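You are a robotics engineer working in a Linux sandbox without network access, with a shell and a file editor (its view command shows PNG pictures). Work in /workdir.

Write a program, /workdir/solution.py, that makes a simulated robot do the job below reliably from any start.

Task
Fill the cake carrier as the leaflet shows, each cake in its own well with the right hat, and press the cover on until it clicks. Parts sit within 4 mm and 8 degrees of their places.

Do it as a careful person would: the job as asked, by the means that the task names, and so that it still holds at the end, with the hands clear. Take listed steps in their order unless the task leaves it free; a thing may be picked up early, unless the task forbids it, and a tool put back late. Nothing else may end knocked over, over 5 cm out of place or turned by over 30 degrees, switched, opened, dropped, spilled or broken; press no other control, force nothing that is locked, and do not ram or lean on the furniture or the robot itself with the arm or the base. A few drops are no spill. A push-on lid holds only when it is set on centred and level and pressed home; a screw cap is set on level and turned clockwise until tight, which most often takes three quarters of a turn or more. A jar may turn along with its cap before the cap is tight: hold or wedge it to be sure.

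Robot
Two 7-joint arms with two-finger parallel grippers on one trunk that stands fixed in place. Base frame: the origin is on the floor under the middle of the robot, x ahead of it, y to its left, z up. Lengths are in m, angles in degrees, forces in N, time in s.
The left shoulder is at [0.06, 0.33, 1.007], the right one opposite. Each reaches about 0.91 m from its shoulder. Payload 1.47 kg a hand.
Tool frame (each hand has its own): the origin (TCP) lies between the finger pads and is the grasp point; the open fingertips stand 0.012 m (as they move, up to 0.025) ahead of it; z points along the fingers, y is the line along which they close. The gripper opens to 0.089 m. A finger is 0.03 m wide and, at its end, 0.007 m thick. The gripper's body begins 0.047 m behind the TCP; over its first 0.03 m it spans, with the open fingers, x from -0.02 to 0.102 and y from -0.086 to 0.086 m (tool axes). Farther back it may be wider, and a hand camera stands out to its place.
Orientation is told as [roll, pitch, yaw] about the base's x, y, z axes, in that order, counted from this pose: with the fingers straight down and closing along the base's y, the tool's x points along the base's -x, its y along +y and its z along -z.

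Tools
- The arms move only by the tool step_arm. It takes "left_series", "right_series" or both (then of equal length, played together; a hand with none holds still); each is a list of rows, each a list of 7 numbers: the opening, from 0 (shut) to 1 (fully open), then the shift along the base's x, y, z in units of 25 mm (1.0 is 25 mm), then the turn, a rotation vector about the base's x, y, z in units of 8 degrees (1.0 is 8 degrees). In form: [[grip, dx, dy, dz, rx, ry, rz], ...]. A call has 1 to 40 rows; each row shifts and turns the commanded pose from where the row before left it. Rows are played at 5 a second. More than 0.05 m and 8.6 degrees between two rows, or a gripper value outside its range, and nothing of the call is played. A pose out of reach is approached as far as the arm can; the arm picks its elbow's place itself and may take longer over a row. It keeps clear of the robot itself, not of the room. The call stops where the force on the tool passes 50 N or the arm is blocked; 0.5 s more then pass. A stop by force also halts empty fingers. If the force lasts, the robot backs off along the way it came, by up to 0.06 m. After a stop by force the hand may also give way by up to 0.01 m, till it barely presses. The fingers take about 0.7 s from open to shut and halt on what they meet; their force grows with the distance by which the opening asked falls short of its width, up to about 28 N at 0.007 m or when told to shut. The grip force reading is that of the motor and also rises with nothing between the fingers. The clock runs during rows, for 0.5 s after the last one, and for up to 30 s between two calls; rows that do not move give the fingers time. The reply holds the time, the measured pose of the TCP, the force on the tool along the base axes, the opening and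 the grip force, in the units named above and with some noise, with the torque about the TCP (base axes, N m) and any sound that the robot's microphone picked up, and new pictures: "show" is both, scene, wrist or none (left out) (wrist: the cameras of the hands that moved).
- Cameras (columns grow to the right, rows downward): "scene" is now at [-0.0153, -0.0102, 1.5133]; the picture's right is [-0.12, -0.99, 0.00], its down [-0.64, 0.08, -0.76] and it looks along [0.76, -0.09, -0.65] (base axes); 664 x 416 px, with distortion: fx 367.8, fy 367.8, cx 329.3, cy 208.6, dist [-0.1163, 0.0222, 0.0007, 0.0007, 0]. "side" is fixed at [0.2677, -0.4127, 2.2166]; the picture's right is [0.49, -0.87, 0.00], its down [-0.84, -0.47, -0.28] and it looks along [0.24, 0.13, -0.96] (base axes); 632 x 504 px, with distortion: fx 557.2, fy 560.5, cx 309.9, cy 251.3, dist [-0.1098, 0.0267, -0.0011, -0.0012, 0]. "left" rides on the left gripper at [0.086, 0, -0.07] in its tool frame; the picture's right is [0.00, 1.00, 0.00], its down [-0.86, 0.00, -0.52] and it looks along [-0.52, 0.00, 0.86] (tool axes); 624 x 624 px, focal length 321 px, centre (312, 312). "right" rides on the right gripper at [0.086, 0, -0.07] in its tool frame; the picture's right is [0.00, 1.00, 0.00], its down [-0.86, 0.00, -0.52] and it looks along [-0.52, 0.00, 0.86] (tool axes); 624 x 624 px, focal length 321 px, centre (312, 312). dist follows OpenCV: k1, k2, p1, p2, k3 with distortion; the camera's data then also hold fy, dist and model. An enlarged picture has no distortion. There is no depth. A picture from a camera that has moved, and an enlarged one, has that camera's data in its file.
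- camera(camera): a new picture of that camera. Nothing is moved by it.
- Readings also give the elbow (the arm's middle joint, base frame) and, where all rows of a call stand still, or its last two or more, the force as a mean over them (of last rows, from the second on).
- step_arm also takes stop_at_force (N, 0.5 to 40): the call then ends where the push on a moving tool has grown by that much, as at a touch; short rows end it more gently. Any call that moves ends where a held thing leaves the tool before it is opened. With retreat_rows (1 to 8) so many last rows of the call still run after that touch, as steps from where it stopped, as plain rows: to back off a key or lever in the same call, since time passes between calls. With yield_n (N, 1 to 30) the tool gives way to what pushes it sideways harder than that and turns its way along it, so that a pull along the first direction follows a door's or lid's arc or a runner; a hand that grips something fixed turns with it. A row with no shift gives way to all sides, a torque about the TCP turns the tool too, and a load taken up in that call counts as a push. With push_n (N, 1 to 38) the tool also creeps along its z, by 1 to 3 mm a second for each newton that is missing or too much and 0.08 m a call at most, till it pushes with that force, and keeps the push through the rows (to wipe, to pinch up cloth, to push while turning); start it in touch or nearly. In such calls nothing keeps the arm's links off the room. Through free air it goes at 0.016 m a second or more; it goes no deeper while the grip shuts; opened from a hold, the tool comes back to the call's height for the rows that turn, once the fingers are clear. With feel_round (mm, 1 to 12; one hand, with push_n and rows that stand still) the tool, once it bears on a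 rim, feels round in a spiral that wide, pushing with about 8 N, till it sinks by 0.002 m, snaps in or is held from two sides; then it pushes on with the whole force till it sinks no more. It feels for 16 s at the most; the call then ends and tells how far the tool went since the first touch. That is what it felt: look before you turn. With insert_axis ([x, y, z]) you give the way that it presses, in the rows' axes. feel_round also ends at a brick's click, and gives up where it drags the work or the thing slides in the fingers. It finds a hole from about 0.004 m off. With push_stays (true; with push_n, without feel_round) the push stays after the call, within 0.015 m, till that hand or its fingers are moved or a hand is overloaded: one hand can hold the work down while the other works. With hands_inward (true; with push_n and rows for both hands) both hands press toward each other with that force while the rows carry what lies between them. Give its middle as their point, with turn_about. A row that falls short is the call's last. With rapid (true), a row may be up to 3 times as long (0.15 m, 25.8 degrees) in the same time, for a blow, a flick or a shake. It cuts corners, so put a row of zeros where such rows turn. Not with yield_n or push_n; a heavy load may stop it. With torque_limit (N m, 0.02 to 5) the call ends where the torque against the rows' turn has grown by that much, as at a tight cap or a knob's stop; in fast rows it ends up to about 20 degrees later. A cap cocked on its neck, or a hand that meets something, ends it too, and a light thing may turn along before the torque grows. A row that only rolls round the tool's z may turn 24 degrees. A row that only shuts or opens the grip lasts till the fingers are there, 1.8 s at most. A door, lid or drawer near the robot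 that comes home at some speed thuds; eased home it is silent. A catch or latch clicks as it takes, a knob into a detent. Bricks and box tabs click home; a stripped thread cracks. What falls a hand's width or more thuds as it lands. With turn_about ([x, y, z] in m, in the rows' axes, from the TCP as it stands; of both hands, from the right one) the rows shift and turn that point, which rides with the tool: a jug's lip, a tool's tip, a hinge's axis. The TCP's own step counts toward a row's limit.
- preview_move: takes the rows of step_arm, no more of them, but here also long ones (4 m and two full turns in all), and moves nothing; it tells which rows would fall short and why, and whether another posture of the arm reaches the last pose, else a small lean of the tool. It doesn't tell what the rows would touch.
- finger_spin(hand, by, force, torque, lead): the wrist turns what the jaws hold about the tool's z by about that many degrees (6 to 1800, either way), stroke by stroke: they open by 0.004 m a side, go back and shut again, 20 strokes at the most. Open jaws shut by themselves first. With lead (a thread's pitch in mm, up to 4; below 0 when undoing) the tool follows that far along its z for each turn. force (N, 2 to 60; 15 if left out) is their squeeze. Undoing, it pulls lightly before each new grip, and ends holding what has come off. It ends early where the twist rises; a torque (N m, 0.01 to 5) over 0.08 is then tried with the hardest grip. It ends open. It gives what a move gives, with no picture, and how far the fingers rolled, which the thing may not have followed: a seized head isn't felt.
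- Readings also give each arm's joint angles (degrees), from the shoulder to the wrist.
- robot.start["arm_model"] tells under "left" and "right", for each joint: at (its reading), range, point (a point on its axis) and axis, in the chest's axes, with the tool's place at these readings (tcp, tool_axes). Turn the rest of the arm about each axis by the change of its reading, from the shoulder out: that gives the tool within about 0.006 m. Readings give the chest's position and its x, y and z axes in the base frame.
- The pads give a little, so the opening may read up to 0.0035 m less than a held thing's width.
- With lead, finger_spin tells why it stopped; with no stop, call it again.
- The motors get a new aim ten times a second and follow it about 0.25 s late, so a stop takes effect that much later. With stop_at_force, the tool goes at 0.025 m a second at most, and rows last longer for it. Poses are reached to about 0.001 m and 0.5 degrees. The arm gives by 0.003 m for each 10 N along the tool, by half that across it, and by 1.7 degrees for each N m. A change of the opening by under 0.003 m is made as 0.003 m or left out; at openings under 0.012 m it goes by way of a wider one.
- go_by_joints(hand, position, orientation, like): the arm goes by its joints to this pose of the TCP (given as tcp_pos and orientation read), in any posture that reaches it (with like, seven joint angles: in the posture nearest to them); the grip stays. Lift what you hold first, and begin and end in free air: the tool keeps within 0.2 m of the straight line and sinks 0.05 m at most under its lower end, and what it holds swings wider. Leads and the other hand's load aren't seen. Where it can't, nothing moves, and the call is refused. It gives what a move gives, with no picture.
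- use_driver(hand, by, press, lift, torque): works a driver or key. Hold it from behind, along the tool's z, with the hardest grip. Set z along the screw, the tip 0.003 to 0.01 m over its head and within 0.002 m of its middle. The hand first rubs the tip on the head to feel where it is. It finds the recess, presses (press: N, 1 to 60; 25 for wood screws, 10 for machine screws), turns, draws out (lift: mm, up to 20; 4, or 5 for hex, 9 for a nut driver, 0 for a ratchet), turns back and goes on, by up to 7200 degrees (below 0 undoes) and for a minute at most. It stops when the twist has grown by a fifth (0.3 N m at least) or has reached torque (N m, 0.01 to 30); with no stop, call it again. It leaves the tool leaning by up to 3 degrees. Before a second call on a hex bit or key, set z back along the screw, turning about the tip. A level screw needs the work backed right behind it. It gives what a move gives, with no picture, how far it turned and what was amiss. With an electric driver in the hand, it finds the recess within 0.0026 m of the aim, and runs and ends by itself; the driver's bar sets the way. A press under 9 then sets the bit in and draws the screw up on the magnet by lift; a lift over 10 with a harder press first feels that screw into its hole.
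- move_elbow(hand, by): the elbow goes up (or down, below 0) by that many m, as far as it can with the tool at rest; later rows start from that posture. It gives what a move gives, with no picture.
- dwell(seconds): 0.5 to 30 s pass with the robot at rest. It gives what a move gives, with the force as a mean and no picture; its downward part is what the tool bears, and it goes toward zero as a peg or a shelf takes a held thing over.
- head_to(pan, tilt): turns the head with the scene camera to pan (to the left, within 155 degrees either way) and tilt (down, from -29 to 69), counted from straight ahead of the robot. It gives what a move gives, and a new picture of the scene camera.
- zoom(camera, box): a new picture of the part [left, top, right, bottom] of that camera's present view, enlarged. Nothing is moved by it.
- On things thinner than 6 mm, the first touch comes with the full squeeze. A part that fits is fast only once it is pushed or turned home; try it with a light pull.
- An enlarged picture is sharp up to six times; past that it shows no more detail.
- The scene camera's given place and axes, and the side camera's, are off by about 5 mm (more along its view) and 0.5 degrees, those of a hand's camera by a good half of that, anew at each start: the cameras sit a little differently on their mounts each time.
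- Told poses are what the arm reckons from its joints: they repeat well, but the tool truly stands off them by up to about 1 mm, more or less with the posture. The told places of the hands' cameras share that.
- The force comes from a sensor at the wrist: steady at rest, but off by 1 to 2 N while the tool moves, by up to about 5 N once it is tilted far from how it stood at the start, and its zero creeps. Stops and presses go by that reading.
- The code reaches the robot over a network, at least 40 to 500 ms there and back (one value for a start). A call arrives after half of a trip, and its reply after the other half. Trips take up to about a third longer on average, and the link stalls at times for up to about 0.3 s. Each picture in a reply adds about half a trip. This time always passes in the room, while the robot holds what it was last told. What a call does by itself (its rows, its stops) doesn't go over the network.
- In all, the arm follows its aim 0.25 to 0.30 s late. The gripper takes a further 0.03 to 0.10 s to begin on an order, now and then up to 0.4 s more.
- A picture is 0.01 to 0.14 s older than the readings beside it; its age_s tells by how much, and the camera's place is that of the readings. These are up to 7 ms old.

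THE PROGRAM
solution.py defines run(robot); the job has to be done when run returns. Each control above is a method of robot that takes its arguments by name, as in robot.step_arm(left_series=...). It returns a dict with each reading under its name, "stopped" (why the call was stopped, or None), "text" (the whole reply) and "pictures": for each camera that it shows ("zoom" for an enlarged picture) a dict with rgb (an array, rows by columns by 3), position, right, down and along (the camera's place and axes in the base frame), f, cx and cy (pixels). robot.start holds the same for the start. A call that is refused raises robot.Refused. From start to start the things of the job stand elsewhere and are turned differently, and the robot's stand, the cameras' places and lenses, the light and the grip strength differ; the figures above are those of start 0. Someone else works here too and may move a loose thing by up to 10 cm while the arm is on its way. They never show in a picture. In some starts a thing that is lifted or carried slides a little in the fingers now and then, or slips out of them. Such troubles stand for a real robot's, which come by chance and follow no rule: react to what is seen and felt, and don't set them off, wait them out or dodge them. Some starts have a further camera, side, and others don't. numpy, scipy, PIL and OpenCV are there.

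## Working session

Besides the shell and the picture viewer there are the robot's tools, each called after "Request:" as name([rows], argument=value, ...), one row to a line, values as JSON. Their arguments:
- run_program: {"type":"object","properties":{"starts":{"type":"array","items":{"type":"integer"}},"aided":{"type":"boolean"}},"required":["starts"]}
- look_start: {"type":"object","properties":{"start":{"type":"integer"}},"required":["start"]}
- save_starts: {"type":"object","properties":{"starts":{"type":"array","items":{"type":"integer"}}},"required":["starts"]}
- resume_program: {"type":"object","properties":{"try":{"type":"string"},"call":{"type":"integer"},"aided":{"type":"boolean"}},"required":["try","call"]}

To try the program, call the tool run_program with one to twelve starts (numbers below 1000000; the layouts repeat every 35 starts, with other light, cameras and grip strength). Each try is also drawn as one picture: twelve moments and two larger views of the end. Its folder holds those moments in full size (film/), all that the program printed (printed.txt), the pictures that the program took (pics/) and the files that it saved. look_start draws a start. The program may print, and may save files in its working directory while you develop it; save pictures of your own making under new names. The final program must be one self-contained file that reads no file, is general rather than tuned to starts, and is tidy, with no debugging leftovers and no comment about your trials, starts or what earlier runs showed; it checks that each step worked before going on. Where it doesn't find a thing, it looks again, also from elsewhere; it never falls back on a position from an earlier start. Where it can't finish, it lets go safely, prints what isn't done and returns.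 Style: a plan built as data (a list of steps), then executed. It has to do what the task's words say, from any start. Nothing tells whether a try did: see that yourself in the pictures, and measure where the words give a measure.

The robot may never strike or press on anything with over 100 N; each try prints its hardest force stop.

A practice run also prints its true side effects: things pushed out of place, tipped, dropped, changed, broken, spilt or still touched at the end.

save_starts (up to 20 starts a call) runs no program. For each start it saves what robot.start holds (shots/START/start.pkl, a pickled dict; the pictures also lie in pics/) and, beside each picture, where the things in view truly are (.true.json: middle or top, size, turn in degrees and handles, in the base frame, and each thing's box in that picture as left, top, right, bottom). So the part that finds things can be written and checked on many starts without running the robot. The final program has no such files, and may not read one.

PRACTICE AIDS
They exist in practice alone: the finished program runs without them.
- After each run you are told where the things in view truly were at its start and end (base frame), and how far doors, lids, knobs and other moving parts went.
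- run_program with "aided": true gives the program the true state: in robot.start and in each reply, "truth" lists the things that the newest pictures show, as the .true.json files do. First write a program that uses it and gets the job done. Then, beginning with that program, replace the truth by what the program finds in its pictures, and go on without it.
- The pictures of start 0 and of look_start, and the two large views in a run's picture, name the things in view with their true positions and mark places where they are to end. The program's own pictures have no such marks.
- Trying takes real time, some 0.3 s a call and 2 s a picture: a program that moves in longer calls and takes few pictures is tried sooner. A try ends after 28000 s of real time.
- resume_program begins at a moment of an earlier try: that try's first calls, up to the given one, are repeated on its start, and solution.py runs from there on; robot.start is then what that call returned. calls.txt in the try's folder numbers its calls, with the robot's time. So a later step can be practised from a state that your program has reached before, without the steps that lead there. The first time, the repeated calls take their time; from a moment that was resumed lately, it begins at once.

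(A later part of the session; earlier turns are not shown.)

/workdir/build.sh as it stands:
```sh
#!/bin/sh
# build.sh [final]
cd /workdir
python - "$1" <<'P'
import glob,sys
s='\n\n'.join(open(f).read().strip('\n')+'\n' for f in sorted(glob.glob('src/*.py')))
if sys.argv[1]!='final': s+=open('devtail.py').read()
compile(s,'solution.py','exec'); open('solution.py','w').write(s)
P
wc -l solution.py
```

View /tmp/ev0.png

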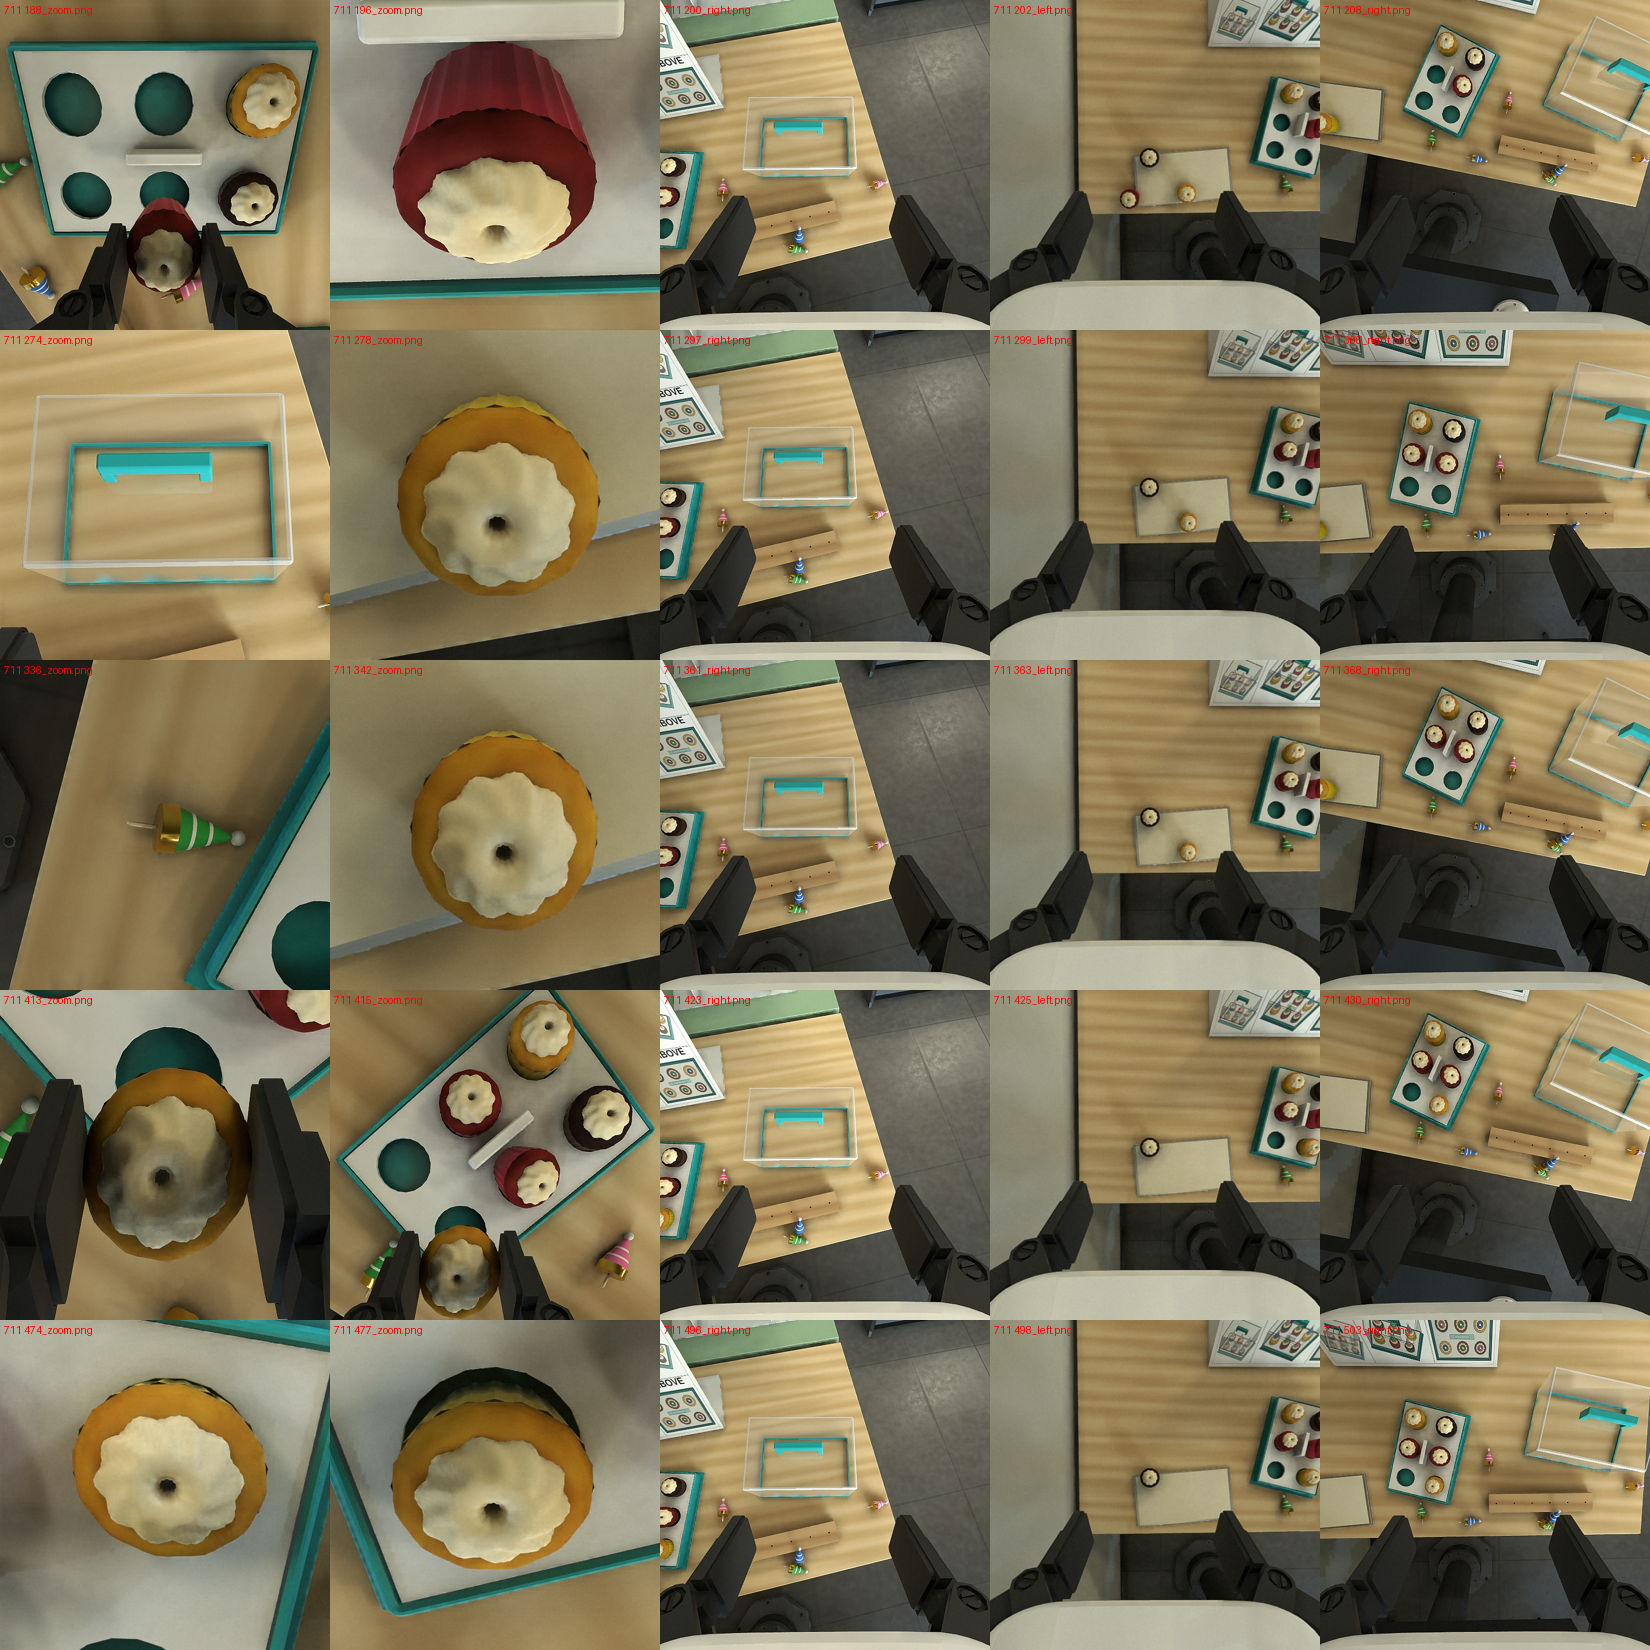

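```bash
cd /workdir; cat devtail.py; ./build.sh
```

```text
# ======================= DEV instrumentation
import pickle as _pk, time as _tm, traceback as _tb, os as _os
np.set_printoptions(precision=4,suppress=True,linewidth=170)
_LOG=open('log.txt','w',buffering=1); _T={'truth':[],'t':0,'n':0,'v':0}
def log(*a): print(f"[{_T['n']} {_T['t']:.0f}s]",*a,file=_LOG)
_print=print
def print(*a,**k):
    if 'file' in k: return _print(*a,**k)
    _print(f"[{_T['n']} {_T['t']:.0f}s]",*a); log('PRINT',*a)
class _Proxy:
    def __init__(s,r): s._r=r; s.start=r.start; s.Refused=r.Refused
    def __getattr__(s,n):
        f=getattr(s._r,n)
        def g(**k):
            r=f(**k); _T['n']+=1; _T['t']=r.get('time_s',_T['t'])
            if r.get('truth'):
                _T['truth']=r['truth']; K=_T.setdefault('K',{})
                for t in r['truth']:
                    if t['name'].split()[-1] in('cover','base','block','sheet','leaflet'):
                        if t['name'] in K and norm(np.subtract(K[t['name']],t['centre']))>.006 and not _T.get('last'): log('  MOVED',t['name'],K[t['name']],t['centre'])
                        K[t['name']]=t['centre']
            h=[l for l in r['text'].split('\n') if 'heard' in l]
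            if r.get('stopped') or h: log('  !',n,str(r.get('stopped'))[:110],h,[r.get(x+'_contact_force') for x in('left','right')])
            return r
        return g
_NM={'base':'carrier base','insert':'insert','cover':'cover','block':'block','cake':'cake','hat':'hat pick','leaflet':'leaflet','sheet':'sheet'}
_U={'base':.011,'insert':.021,'cover':.071,'block':.012,'cake':.023,'hat':.016,'leaflet':0,'sheet':.002}
def _err(th):
    c=apply(th.pose,[[0,0,_U[th.kind]]])[0]; T=[t for t in _T['truth'] if _NM[th.kind] in t['name'] and th.colour in t['name']]
    s=f"{th} q{th.share:.2f} at {c.round(3)} tilt {tilt(th.pose):.0f}"
    if T:
        t=min(T,key=lambda t:norm(c-t['centre'])); s+=f" err {((c-t['centre'])*1000).round(1)} ttilt {t['tilt']}"
        if th.shape.turns==2: s+=f" dyaw {(heading(th.pose[:,0])-t['yaw']+45)%90-45:.1f}"
    return s
def _save(view,th,tag):
    _T['v']+=1; im=np.ascontiguousarray(np.clip(view.rgb*(0.6+0.4*view.open[...,None]),0,255).astype(np.uint8))
    for e in th.shape.edges:
        p,_=e.trace(view,th.pose)
        if len(p):
            for u in view.project(apply(th.pose,p)):
                if np.abs(u).max()<2000: cv2.circle(im,(int(u[0]),int(u[1])),1,(255,0,255),-1)
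    _os.makedirs('v',exist_ok=True); n=f"v/{_T['n']:04d}_{tag}_{str(th).replace(' ','_')}"
    cv2.imwrite(n+'.jpg',im[:,:,::-1])
    _pk.dump(dict(rgb=np.clip(view.rgb,0,255).astype(np.uint8),pose=view.pose,tool=view.tool,focal=view.focal,centre=view.centre,open=view.open.astype(np.uint8),thing=(th.kind,th.colour,th.pose),truth=_T['truth']),open(n+'.pkl','wb'))
def _wrap(cls,name,after=None,before=None):
    f=getattr(cls,name)
    def g(s,*a,**k):
        if before: before(s,*a,**k)
        r=f(s,*a,**k)
        if after: after(r,s,*a,**k)
        return r
    setattr(cls,name,g)
def _d(p): return f"{p.hand.name} lean {tilt(p.grip.pose@FINGERS_DOWN):.0f} w{p.grip.width} cost {p.cost:.1f} tool-tilt {tilt(p.pose@FINGERS_DOWN):.0f}" if p and p.cost<np.inf else 'NONE'
def _sees(r,s,th,*views,slack=None):
    if slack is FREE_SLACK: _T['vs']=views; return
    if not r and th not in s.room.things and sys._getframe(3).f_code.co_name=='review' and sys._getframe(3).f_locals['least']: return
    log('  sees',r,_err(th)); _save(views[0],th,'sees' if r else 'MISS')
import sys
def _lc0(s,g): _T['vs']=None; _T['ins']=[]
def _lc(r,s,g):
    log('  closer',g,g.middle.round(3),len(_T['ins']),[_err(t) for t in r])
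    for k,v in enumerate(_T['ins']): _save(v,r[0] if r else g,'closer' if len(_T['ins'])==1 else f'stereo{k}')
_wrap(Job,'look_closer',_lc,_lc0)
_wrap(Job,'inspect',lambda r,s,*a,**k:r and _T.setdefault('ins',[]).append(r))
_wrap(Job,'dig_out',None,lambda s,t:(log('DIG OUT',t),_dump(s,'dig')))
_wrap(Job,'sees',_sees)
_wrap(Job,'search',lambda r,s,*a,**k:[log('  found',_err(t)) for t in r])
_wrap(Job,'read_recipe',lambda r,s,*a:log('recipe',r))
_wrap(Job,'survey',None,lambda s:log('SURVEY'))
_wrap(Job,'review',None,lambda s:log('REVIEW'))
_wrap(Job,'let_go',None,lambda s:log('LET GO'))
def _dump(s,tag): _os.makedirs('st',exist_ok=True); _pk.dump(dict(table=s.room.table,things=[(t.kind,t.colour,t.pose) for t in s.room.things],homes={n:h.home for n,h in s.hands.items()},joints={n:h.joints for n,h in s.hands.items()},plan=[(x.kind,x.colour,s.plan.index(x.host) if x.host else None,x.seat,s.room.things.index(x.thing) if x.thing in s.room.things else None) for x in s.plan],start={k:v for k,v in s.robot.start.items()} if tag=='insert' else None),open(f"st/{_T['n']:04d}_{tag}.pkl",'wb'))
_wrap(Job,'do',None,lambda s,st:(log('DO',st),_dump(s,st.kind)))
_wrap(Room,'transfer',lambda r,s,th,goal:log(f'  transfer {th} {th.middle.round(3)} {r[0]:.1f}',_d(r[1]),'' if r[2] is goal or r[2] is None else f'via {r[2].pose[:3,3].round(3)}'))
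_wrap(Hand,'lower',lambda r,s,pose,f:log(f"  lower short {r*1000:.1f} xy {((s.pose-pose)[:2,3]*1000).round(1)} ang {angle(s.pose,pose):.1f} F {s.read('contact_force')} w {s.read('width')}"))
_wrap(Hand,'calibrate',lambda r,s,p:log('  calib',s.name,((s.mount-s.told_mount)[:3,3]*1000).round(1),s.gains))
_wrap(Job,'release',None,lambda s,a:s.load.thing.kind=='cover' and log('  release w',s.load.hand.read('width')))
_wrap(Job,'set_aside',None,lambda s,t:log('SET ASIDE',t))
_wrap(Job,'holding',lambda r,s:(not r) and log('  NOT HOLDING',s.load.hand.read('width'),s.load.hand.read('finger_force')))
_wrap(Job,'hold_down',lambda r,s,b,p:log('  HOLD DOWN',_d(p),p.pose[:3,3],p.hand.read('contact_force'),((p.hand.aim-p.hand.pose)[:3,3]*1000).round(1)))
_wrap(Room,'clearing',lambda r,s,*a:log('  CLEARING',r[0],r[1] and (r[1].pose[:3,3],heading(r[1].pose[:,0]))))
def _go(r,s,q,splits=4):
    if splits==4 and np.abs(s.joints-q).max()>.15: log('  POSTURE OFF',s.name,np.degrees(q).round(),np.degrees(s.joints-q).round())
_wrap(Hand,'go',_go)
_wrap(Arm,'route',lambda r,s,*a:len(a)>4 and log('  route eased',s.name,len(r),a[4]))
def _cu(r,s,hand,th): _T['view']=r
_wrap(Job,'close_up',_cu)
def _mh0(s): _T['g']=s.load.grip.pose
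def _mh(r,s):
    L=s.load; d=inverse(L.grip.pose)@_T['g']; c=lambda g:apply(inverse(g),[[0,0,_U[L.thing.kind]]])[0]
    log('  hold',r,_err(L.thing),'shift',((c(L.grip.pose)-c(_T['g']))*1000).round(1),Rotation.from_matrix(d[:3,:3]).as_rotvec(degrees=True).round(1),'w',L.hand.read('width'),L.hand.read('finger_force')); _save(_T['view'],L.thing,'hold' if r else 'MISShold')
_wrap(Job,'measure_hold',_mh,_mh0)
_find=find
def find(views,part,centre,half,count):
    r=_find(views,part,centre,half,count)
    if half[0]>.1: log('  guesses',part,[(t.middle.round(3).tolist(),round(float(t.share),2)) for t in r])
    return r
_ft=find_table
def find_table(v):
    r=_ft(v); log('table',r[0][:3,3],r[1]); return r
_run=run
def run(robot):
    t=_tm.time()
    try: _run(_Proxy(robot))
    except Exception: _print(_tb.format_exc()[-1500:])
    _print(f"calls {_T['n']} sim {_T['t']:.0f}s real {_tm.time()-t:.0f}s cpu {_tm.process_time():.0f}s mem {__import__('resource').getrusage(0).ru_maxrss//1000}")
TRIES=int(4)
2056 solution.py
```

Request:
run_program(starts=[711,700,708,713], aided=true)

```text
start 711: the program ran to its end; ended at 1097 s after 614 calls; force stops 0; side effects: none; picture: runs/044_start711/film.png
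truly, at the start (base frame, m): teal carrier base middle [0.715, -0.021, 0.751], turned -15.0 degrees; white six well insert middle [0.83, 0.293, 0.761], turned -89.0 degrees; lemon bite cake middle [0.622, 0.287, 0.767], turned -86.0 degrees; blue hat pick middle [0.527, -0.131, 0.751], turned -176.0 degrees; red velvet bite cake middle [0.527, 0.429, 0.765], turned -164.0 degrees; green hat pick middle [0.513, -0.344, 0.75], turned 154.0 degrees; chocolate bite cake middle [0.634, 0.377, 0.767], turned -19.0 degrees; pink hat pick middle [0.697, -0.185, 0.751], turned -83.0 degrees; chocolate bite cake middle [0.628, 0.2, 0.767], turned -86.0 degrees; pink hat pick middle [0.62, -0.586, 0.75], turned 179.0 degrees; red velvet bite cake middle [0.547, 0.193, 0.767], turned -86.0 degrees; green hat pick middle [0.552, 0.002, 0.75], turned -122.0 degrees; lemon bite cake middle [0.54, 0.281, 0.767], turned -86.0 degrees; blue hat pick middle [0.539, -0.359, 0.76], turned -105.0 degrees; clear carrier cover middle [0.769, -0.419, 0.811], turned -102.0 degrees; pick block middle [0.58, -0.323, 0.752], turned -90.0 degrees
truly, at the end (base frame, m): teal carrier base middle [0.717, -0.018, 0.751], turned -15.0 degrees; white six well insert middle [0.718, -0.017, 0.765], turned 165.0 degrees; lemon bite cake middle [0.801, 0.001, 0.767], turned -85.0 degrees; blue hat pick middle [0.802, 0.0, 0.806], turned -136.0 degrees; red velvet bite cake middle [0.708, -0.057, 0.767], turned 75.0 degrees; green hat pick middle [0.708, -0.058, 0.806], turned -143.0 degrees; chocolate bite cake middle [0.656, 0.041, 0.767], turned -28.0 degrees; pink hat pick middle [0.656, 0.041, 0.806], turned -68.0 degrees; chocolate bite cake middle [0.78, -0.075, 0.767], turned -89.0 degrees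; pink hat pick middle [0.78, -0.075, 0.806], turned -46.0 degrees; red velvet bite cake middle [0.727, 0.023, 0.767], turned 68.0 degrees; green hat pick middle [0.728, 0.022, 0.806], turned -48.0 degrees; lemon bite cake middle [0.634, -0.038, 0.767], turned -125.0 degrees; blue hat pick middle [0.634, -0.038, 0.806], turned -79.0 degrees; clear carrier cover middle [0.717, -0.018, 0.815], turned -15.0 degrees; pick block middle [0.58, -0.323, 0.752], turned -90.0 degrees
[166 290s] the red velvet cake does not sit right
[613 1096s] The carrier is filled and its cover has clicked home.
calls 613 sim 1096s real 1136s cpu 86s mem 368

start 700: the program ran to its end; ended at 1212 s after 669 calls; force stops 0; side effects: none; picture: runs/044_start700/film.png
truly, at the start (base frame, m): teal carrier base middle [0.674, -0.088, 0.751], turned 93.0 degrees; white six well insert middle [0.775, 0.228, 0.761], turned -89.0 degrees; lemon bite cake middle [0.628, 0.232, 0.767], turned -88.0 degrees; blue hat pick middle [0.724, -0.506, 0.75], turned -86.0 degrees; red velvet bite cake middle [0.511, 0.326, 0.767], turned 150.0 degrees; green hat pick middle [0.701, -0.44, 0.75], turned -139.0 degrees; chocolate bite cake middle [0.609, 0.321, 0.767], turned 6.0 degrees; pink hat pick middle [0.544, -0.156, 0.75], turned 0.0 degrees; chocolate bite cake middle [0.611, 0.139, 0.767], turned -40.0 degrees; pink hat pick middle [0.543, -0.594, 0.751], turned 126.0 degrees; red velvet bite cake middle [0.502, 0.13, 0.765], turned -94.0 degrees; green hat pick middle [0.804, -0.297, 0.751], turned -169.0 degrees; lemon bite cake middle [0.531, 0.241, 0.767], turned 4.0 degrees; blue hat pick middle [0.694, -0.239, 0.751], turned -4.0 degrees; clear carrier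 cover middle [0.86, -0.425, 0.811], turned -162.0 degrees; pick block middle [0.596, -0.377, 0.752], turned -87.0 degrees
truly, at the end (base frame, m): teal carrier base middle [0.674, -0.09, 0.751], turned 93.0 degrees; white six well insert middle [0.674, -0.089, 0.765], turned -87.0 degrees; lemon bite cake middle [0.718, -0.164, 0.767], turned -104.0 degrees; blue hat pick middle [0.631, -0.015, 0.806], turned -73.0 degrees; red velvet bite cake middle [0.635, -0.091, 0.767], turned 142.0 degrees; green hat pick middle [0.635, -0.092, 0.806], turned -71.0 degrees; chocolate bite cake middle [0.71, -0.012, 0.767], turned -63.0 degrees; pink hat pick middle [0.637, -0.167, 0.806], turned -87.0 degrees; chocolate bite cake middle [0.638, -0.167, 0.767], turned -106.0 degrees; pink hat pick middle [0.71, -0.013, 0.806], turned -45.0 degrees; red velvet bite cake middle [0.715, -0.088, 0.767], turned -140.0 degrees; green hat pick middle [0.715, -0.088, 0.806], turned -82.0 degrees; lemon bite cake middle [0.631, -0.015, 0.767], turned 50.0 degrees; blue hat pick middle [0.718, -0.164, 0.806], turned -62.0 degrees; clear carrier cover middle [0.674, -0.09, 0.815], turned -87.0 degrees; pick block middle [0.596, -0.377, 0.752], turned -87.0 degrees
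[57 106s] the base is not where it was
[120 222s] the base is not where it was
[183 337s] the base is not where it was
[669 1212s] The carrier is filled and its cover has clicked home.
calls 669 sim 1212s real 1230s cpu 117s mem 347

start 708: the program ran to its end; ended at 1512 s after 756 calls; force stops 0; side effects: none; picture: runs/044_start708/film.png
truly, at the start (base frame, m): teal carrier base middle [0.599, -0.162, 0.751], turned 157.0 degrees; white six well insert middle [0.735, 0.137, 0.761], turned -87.0 degrees; lemon bite cake middle [0.579, 0.175, 0.767], turned -92.0 degrees; blue hat pick middle [0.634, -0.391, 0.751], turned 94.0 degrees; red velvet bite cake middle [0.526, 0.363, 0.763], turned -70.0 degrees; green hat pick middle [0.58, -0.546, 0.751], turned -55.0 degrees; chocolate bite cake middle [0.63, 0.323, 0.765], turned -6.0 degrees; pink hat pick middle [0.452, -0.377, 0.75], turned -136.0 degrees; chocolate bite cake middle [0.576, 0.087, 0.767], turned -92.0 degrees; pink hat pick middle [0.581, -0.352, 0.751], turned 112.0 degrees; red velvet bite cake middle [0.494, 0.09, 0.767], turned -92.0 degrees; green hat pick middle [0.413, -0.398, 0.75], turned 117.0 degrees; lemon bite cake middle [0.483, 0.191, 0.767], turned -12.0 degrees; blue hat pick middle [0.545, -0.288, 0.75], turned 28.0 degrees; clear carrier cover middle [0.852, -0.465, 0.811], turned 7.0 degrees; small baking sheet middle [0.538, 0.176, 0.742], turned -92.0 degrees
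truly, at the end (base frame, m): teal carrier base middle [0.6, -0.16, 0.751], turned 158.0 degrees; white six well insert middle [0.6, -0.159, 0.765], turned -22.0 degrees; lemon bite cake middle [0.686, -0.152, 0.767], turned -139.0 degrees; blue hat pick middle [0.514, -0.167, 0.806], turned -44.0 degrees; red velvet bite cake middle [0.616, -0.123, 0.767], turned 176.0 degrees; green hat pick middle [0.615, -0.123, 0.806], turned -26.0 degrees; chocolate bite cake middle [0.545, -0.093, 0.767], turned -9.0 degrees; pink hat pick middle [0.546, -0.093, 0.806], turned 153.0 degrees; chocolate bite cake middle [0.656, -0.225, 0.767], turned -102.0 degrees; pink hat pick middle [0.657, -0.224, 0.806], turned -73.0 degrees; red velvet bite cake middle [0.585, -0.195, 0.767], turned -90.0 degrees; green hat pick middle [0.585, -0.195, 0.806], turned -142.0 degrees; lemon bite cake middle [0.515, -0.167, 0.767], turned -39.0 degrees; blue hat pick middle [0.685, -0.151, 0.806], turned -103.0 degrees; clear carrier cover middle [0.6, -0.16, 0.815], turned -22.0 degrees; pick block middle [0.485, -0.446, 0.752], turned -93.0 degrees
[348 672s] the right arm refused a move: it found no way there; nothing moved
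[451 886s] there is no way to take the pink hat
[527 1047s] there is no way to take the pink hat
[606 1220s] there is no way to take the pink hat
[752 1512s] The carrier is filled and its cover has clicked home.
calls 752 sim 1512s real 1446s cpu 123s mem 311

start 713: the program ran to its end; ended at 1249 s after 601 calls; force stops 0; side effects: none; picture: runs/044_start713/film.png
truly, at the start (base frame, m): teal carrier base middle [0.61, -0.168, 0.751], turned -99.0 degrees; white six well insert middle [0.699, 0.092, 0.761], turned -93.0 degrees; lemon bite cake middle [0.57, 0.116, 0.767], turned -75.0 degrees; blue hat pick middle [0.402, -0.426, 0.76], turned -100.0 degrees; red velvet bite cake middle [0.458, 0.264, 0.767], turned 154.0 degrees; green hat pick middle [0.407, -0.203, 0.75], turned 11.0 degrees; chocolate bite cake middle [0.559, 0.219, 0.767], turned -95.0 degrees; pink hat pick middle [0.66, -0.637, 0.751], turned -100.0 degrees; chocolate bite cake middle [0.543, 0.044, 0.767], turned -95.0 degrees; pink hat pick middle [0.502, -0.387, 0.751], turned -7.0 degrees; red velvet bite cake middle [0.424, 0.002, 0.766], turned 105.0 degrees; green hat pick middle [0.536, -0.655, 0.751], turned 15.0 degrees; lemon bite cake middle [0.47, 0.139, 0.767], turned -95.0 degrees; blue hat pick middle [0.408, -0.355, 0.759], turned -107.0 degrees; clear carrier cover middle [0.612, -0.477, 0.811], turned -96.0 degrees; small baking sheet middle [0.511, 0.135, 0.742], turned -95.0 degrees
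truly, at the end (base frame, m): teal carrier base middle [0.611, -0.168, 0.751], turned -100.0 degrees; white six well insert middle [0.611, -0.168, 0.765], turned -100.0 degrees; lemon bite cake middle [0.638, -0.25, 0.767], turned -105.0 degrees; blue hat pick middle [0.585, -0.087, 0.806], turned -50.0 degrees; red velvet bite cake middle [0.572, -0.162, 0.767], turned 160.0 degrees; green hat pick middle [0.649, -0.175, 0.806], turned -89.0 degrees; chocolate bite cake middle [0.664, -0.1, 0.767], turned -149.0 degrees; pink hat pick middle [0.664, -0.1, 0.806], turned -59.0 degrees; chocolate bite cake middle [0.559, -0.236, 0.767], turned 178.0 degrees; pink hat pick middle [0.559, -0.236, 0.806], turned -29.0 degrees; red velvet bite cake middle [0.649, -0.175, 0.767], turned 48.0 degrees; green hat pick middle [0.573, -0.162, 0.806], turned -51.0 degrees; lemon bite cake middle [0.585, -0.087, 0.767], turned -66.0 degrees; blue hat pick middle [0.638, -0.25, 0.806], turned -97.0 degrees; clear carrier cover middle [0.611, -0.168, 0.815], turned 80.0 degrees; pick block middle [0.441, -0.456, 0.752], turned -95.0 degrees
[234 474s] the pink hat does not go into its place
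[300 624s] the pink hat does not go into its place
[601 1249s] The carrier is filled and its cover has clicked home.
calls 601 sim 1249s real 1261s cpu 102s mem 311
```

```bash
cd /workdir && cat lg.sh; ./lg.sh 044_start711 140 260 'guesses|closer|found' | cut -c1-210
```

```text
#!/bin/sh
# lg.sh run a b [grep -v pattern]
awk -F'[][ ]' -v a=$2 -v b=$3 '$2>=a && $2<=b' runs/$1/log.txt | grep -v "guesses\|found \(base\|leaf\|block\|sheet\)\|LET GO\|${4:-sees True cover}" | sed 's/  */ /g; s/\[ /[/g; s/ \]/]/g; s/; the commanded pose[^[]*//; s/ [0-9]*s\]/]/; s/the force on the tool changed by as much as was asked/force/' | cut -c1-${W:-150}
[141] sees True cover q0.84 at [0.769 -0.417 0.811] tilt 0 err [0.1 2.4 -0.1] ttilt 0 dyaw -0.0
[141] DO red velvet cake
[141] transfer red velvet cake [0.547 0.194 0.769] 0.8 right lean 10 w0.042 cost 0.6 tool-tilt 10 
[141] transfer red velvet cake [0.528 0.43 0.767] 1.5 left lean 25 w0.042 cost 0.8 tool-tilt 24 
[141] transfer red velvet cake [0.547 0.194 0.769] 0.8 right lean 10 w0.042 cost 0.6 tool-tilt 10 
[149] sees True red velvet cake q0.82 at [0.546 0.194 0.768] tilt 1 err [-0.8 0.5 1.2] ttilt 0
[152] lower short 0.4 xy [0.3 0.] ang 0.5 F [0.2 -0.2 0.1] w 0.0656
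[157] hold True red velvet cake q0.67 at [0.704 -0.063 0.841] tilt 2 err [-1. -4.1 -2.6] ttilt 1 shift [-4.5 -0. 5.] [0.3 -1.7 -0.] w 0.0408 7.0
[159] sees True insert q0.98 at [0.715 -0.021 0.765] tilt 0 err [-0.1 -0. -0.1] ttilt 0 dyaw 0.2
[162] ! step_arm stopped in row 17 (right hand): force[] [[-0.8, 0.0, 0.1], [-0.1, -0.1, -0.6]]
[162] lower short 8.0 xy [-0.5 0.4] ang 0.1 F [-0.1 -0.1 -0.6] w 0.0408
[166] sees False red velvet cake q0.26 at [0.705 -0.06 0.767] tilt 0 err [1.6 -2.7 -7.1] ttilt 26
[166] PRINT the red velvet cake does not sit right
[168] SURVEY
[177] found cover q0.69 at [0.769 -0.417 0.811] tilt 0 err [-0.2 2.4 -0.] ttilt 0 dyaw -0.0
[177] REVIEW
[180] sees True base q0.99 at [0.714 -0.02 0.751] tilt 0 err [-0.5 -0.3 0.1] ttilt 0 dyaw 0.3
[180] sees True insert q0.89 at [0.715 -0.02 0.765] tilt 0 err [-0.3 -0.7 -0.] ttilt 0 dyaw 0.2
[180] sees True chocolate cake q0.98 at [0.778 -0.078 0.767] tilt 0 err [0.4 -0.7 -0.1] ttilt 0
[180] sees True lemon cake q0.96 at [0.8 -0.001 0.767] tilt 0 err [0. 0.1 -0.] ttilt 0
[180] sees True red velvet cake q0.65 at [0.703 -0.059 0.767] tilt 0 err [-0. -1.8 -7.5] ttilt 26
[187] closer red velvet cake [0.703 -0.058 0.775] 2 ['red velvet cake q0.76 at [0.704 -0.057 0.773] tilt 27 err [0.7 -0. -1.1] ttilt 26']
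[191] closer red velvet cake [0.529 0.431 0.769] 1 ['red velvet cake q0.99 at [0.528 0.43 0.766] tilt 6 err [1.2 0.8 1.4] ttilt 7']
[191] found red velvet cake q0.76 at [0.704 -0.057 0.773] tilt 27 err [0.7 -0. -1.1] ttilt 26
[191] found red velvet cake q0.99 at [0.528 0.43 0.766] tilt 6 err [1.2 0.8 1.4] ttilt 7
[191] found lemon cake q0.86 at [0.54 0.281 0.766] tilt 3 err [0.4 0.4 -0.6] ttilt 0
[191] found chocolate cake q0.90 at [0.635 0.377 0.766] tilt 1 err [1. -0.1 -1.2] ttilt 0
[199] closer blue hat [0.531 -0.354 0.756] 2 ['blue hat q0.94 at [0.539 -0.36 0.76] tilt 53 err [0.3 -0.7 -0.4] ttilt 52']
[202] closer blue hat [0.526 -0.118 0.753] 1 ['blue hat q0.91 at [0.527 -0.131 0.751] tilt 103 err [0.1 -0.3 -0.4] ttilt 104']
[202] found blue hat q0.94 at [0.539 -0.36 0.76] tilt 53 err [0.3 -0.7 -0.4] ttilt 52
[202] found blue hat q0.91 at [0.527 -0.131 0.751] tilt 103 err [0.1 -0.3 -0.4] ttilt 104
[205] closer pink hat [0.685 -0.184 0.757] 1 ['pink hat q0.87 at [0.697 -0.185 0.751] tilt 103 err [-0.3 0.3 -0.5] ttilt 104']
[208] closer pink hat [0.619 -0.569 0.753] 1 ['pink hat q0.86 at [0.621 -0.586 0.751] tilt 103 err [1.1 0.5 0.6] ttilt 103']
[208] found pink hat q0.87 at [0.697 -0.185 0.751] tilt 103 err [-0.3 0.3 -0.5] ttilt 104
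[208] found pink hat q0.86 at [0.621 -0.586 0.751] tilt 103 err [1.1 0.5 0.6] ttilt 103
[211] closer green hat [0.54 0.001 0.753] 1 ['green hat q0.88 at [0.553 0.002 0.751] tilt 102 err [1.2 -0.4 0.8] ttilt 103']
[218] closer green hat [0.517 -0.333 0.753] 2 ['green hat q0.93 at [0.513 -0.345 0.751] tilt 102 err [-0.5 -0.7 0.8] ttilt 103']
[218] found green hat q0.88 at [0.553 0.002 0.751] tilt 102 err [1.2 -0.4 0.8] ttilt 103
[218] found green hat q0.93 at [0.513 -0.345 0.751] tilt 102 err [-0.5 -0.7 0.8] ttilt 103
[218] DIG OUT red velvet cake
[218] transfer red velvet cake [0.703 -0.058 0.775] 2.4 right lean 25 w0.042 cost 0.6 tool-tilt 5 via [0.732 -0.216 0.74]
[218] SET ASIDE red velvet cake
[218] transfer red velvet cake [0.703 -0.058 0.775] 2.4 right lean 25 w0.042 cost 0.6 tool-tilt 5 via [0.852 -0.217 0.74]
[222] sees True red velvet cake q0.97 at [0.705 -0.055 0.773] tilt 27 err [1.6 1.7 -1.4] ttilt 26
[225] lower short 0.1 xy [-0.4 0.2] ang 0.4 F [-0.1 0. 0.3] w 0.0656
[230] hold True red velvet cake q0.74 at [0.853 -0.217 0.845] tilt 0 err [0.4 -0.1 0.8] ttilt 1 shift [1.4 -0. -1.2] [-0.3 0.2 0.9] w 0.0413 5.6
[233] lower short 1.3 xy [0.7 0.3] ang 0.4 F [1. 0.3 2.4] w 0.0416
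[235] transfer red velvet cake [0.528 0.43 0.768] 2.1 left lean 10 w0.042 cost 0.1 tool-tilt 11 via [0.737 0.384 0.74]
[235] transfer lemon cake [0.54 0.281 0.768] 2.1 left lean 10 w0.042 cost 0.1 tool-tilt 9 via [0.737 0.344 0.74]
[235] transfer chocolate cake [0.635 0.377 0.768] 2.1 left lean 10 w0.042 cost 0.1 tool-tilt 9 via [0.737 0.344 0.74]
[235] transfer blue hat [0.531 -0.357 0.753] 2.2 right lean 66 w0.024 cost 0.4 tool-tilt 13 via [0.531 -0.375 0.754]
[235] transfer blue hat [0.527 -0.121 0.753] 2.2 right lean 105 w0.024 cost 0.3 tool-tilt 2 via [0.533 -0.135 0.754]
[235] transfer pink hat [0.686 -0.185 0.753] 2.2 right lean 105 w0.024 cost 0.3 tool-tilt 2 via [0.693 -0.176 0.754]
[235] transfer pink hat [0.621 -0.575 0.753] 2.2 right lean 105 w0.024 cost 0.3 tool-tilt 2 via [0.609 -0.535 0.754]
[235] transfer green hat [0.543 0. 0.753] 2.2 left lean 105 w0.024 cost 0.2 tool-tilt 3 via [0.534 0.025 0.754]
[235] transfer green hat [0.518 -0.335 0.753] 2.2 right lean 105 w0.024 cost 0.3 tool-tilt 3 via [0.531 -0.335 0.754]
[235] DO red velvet cake
[235] transfer red velvet cake [0.852 -0.217 0.765] 1.8 right lean 35 w0.042 cost 0.9 tool-tilt 35 
[235] transfer red velvet cake [0.528 0.43 0.768] 1.3 left lean 25 w0.042 cost 0.7 tool-tilt 24 
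[235] transfer red velvet cake [0.528 0.43 0.768] 1.3 left lean 25 w0.042 cost 0.7 tool-tilt 24 
[241] sees True red velvet cake q0.84 at [0.528 0.429 0.766] tilt 6 err [0.6 0.1 1.] ttilt 7
[244] lower short 0.9 xy [0.4 0.1] ang 0.3 F [-0.5 -0.4 0.3] w 0.0659
[250] hold True red velvet cake q0.67 at [0.704 -0.059 0.845] tilt 2 err [0.1 -0.6 0.9] ttilt 2 shift [-1.3 0.1 2.1] [-1.1 0.1 -1.4] w 0.0413 7.6
[252] sees True insert q0.99 at [0.716 -0.021 0.765] tilt 0 err [0.6 -1.6 0.] ttilt 0 dyaw 0.3
[255] lower short 0.7 xy [-0.1 -0.3] ang 0.3 F [-0.8 -0.2 0.8] w 0.0413
[259] sees True red velvet cake q0.99 at [0.706 -0.06 0.767] tilt 1 err [-0.1 -0.8 0.5] ttilt 0
```

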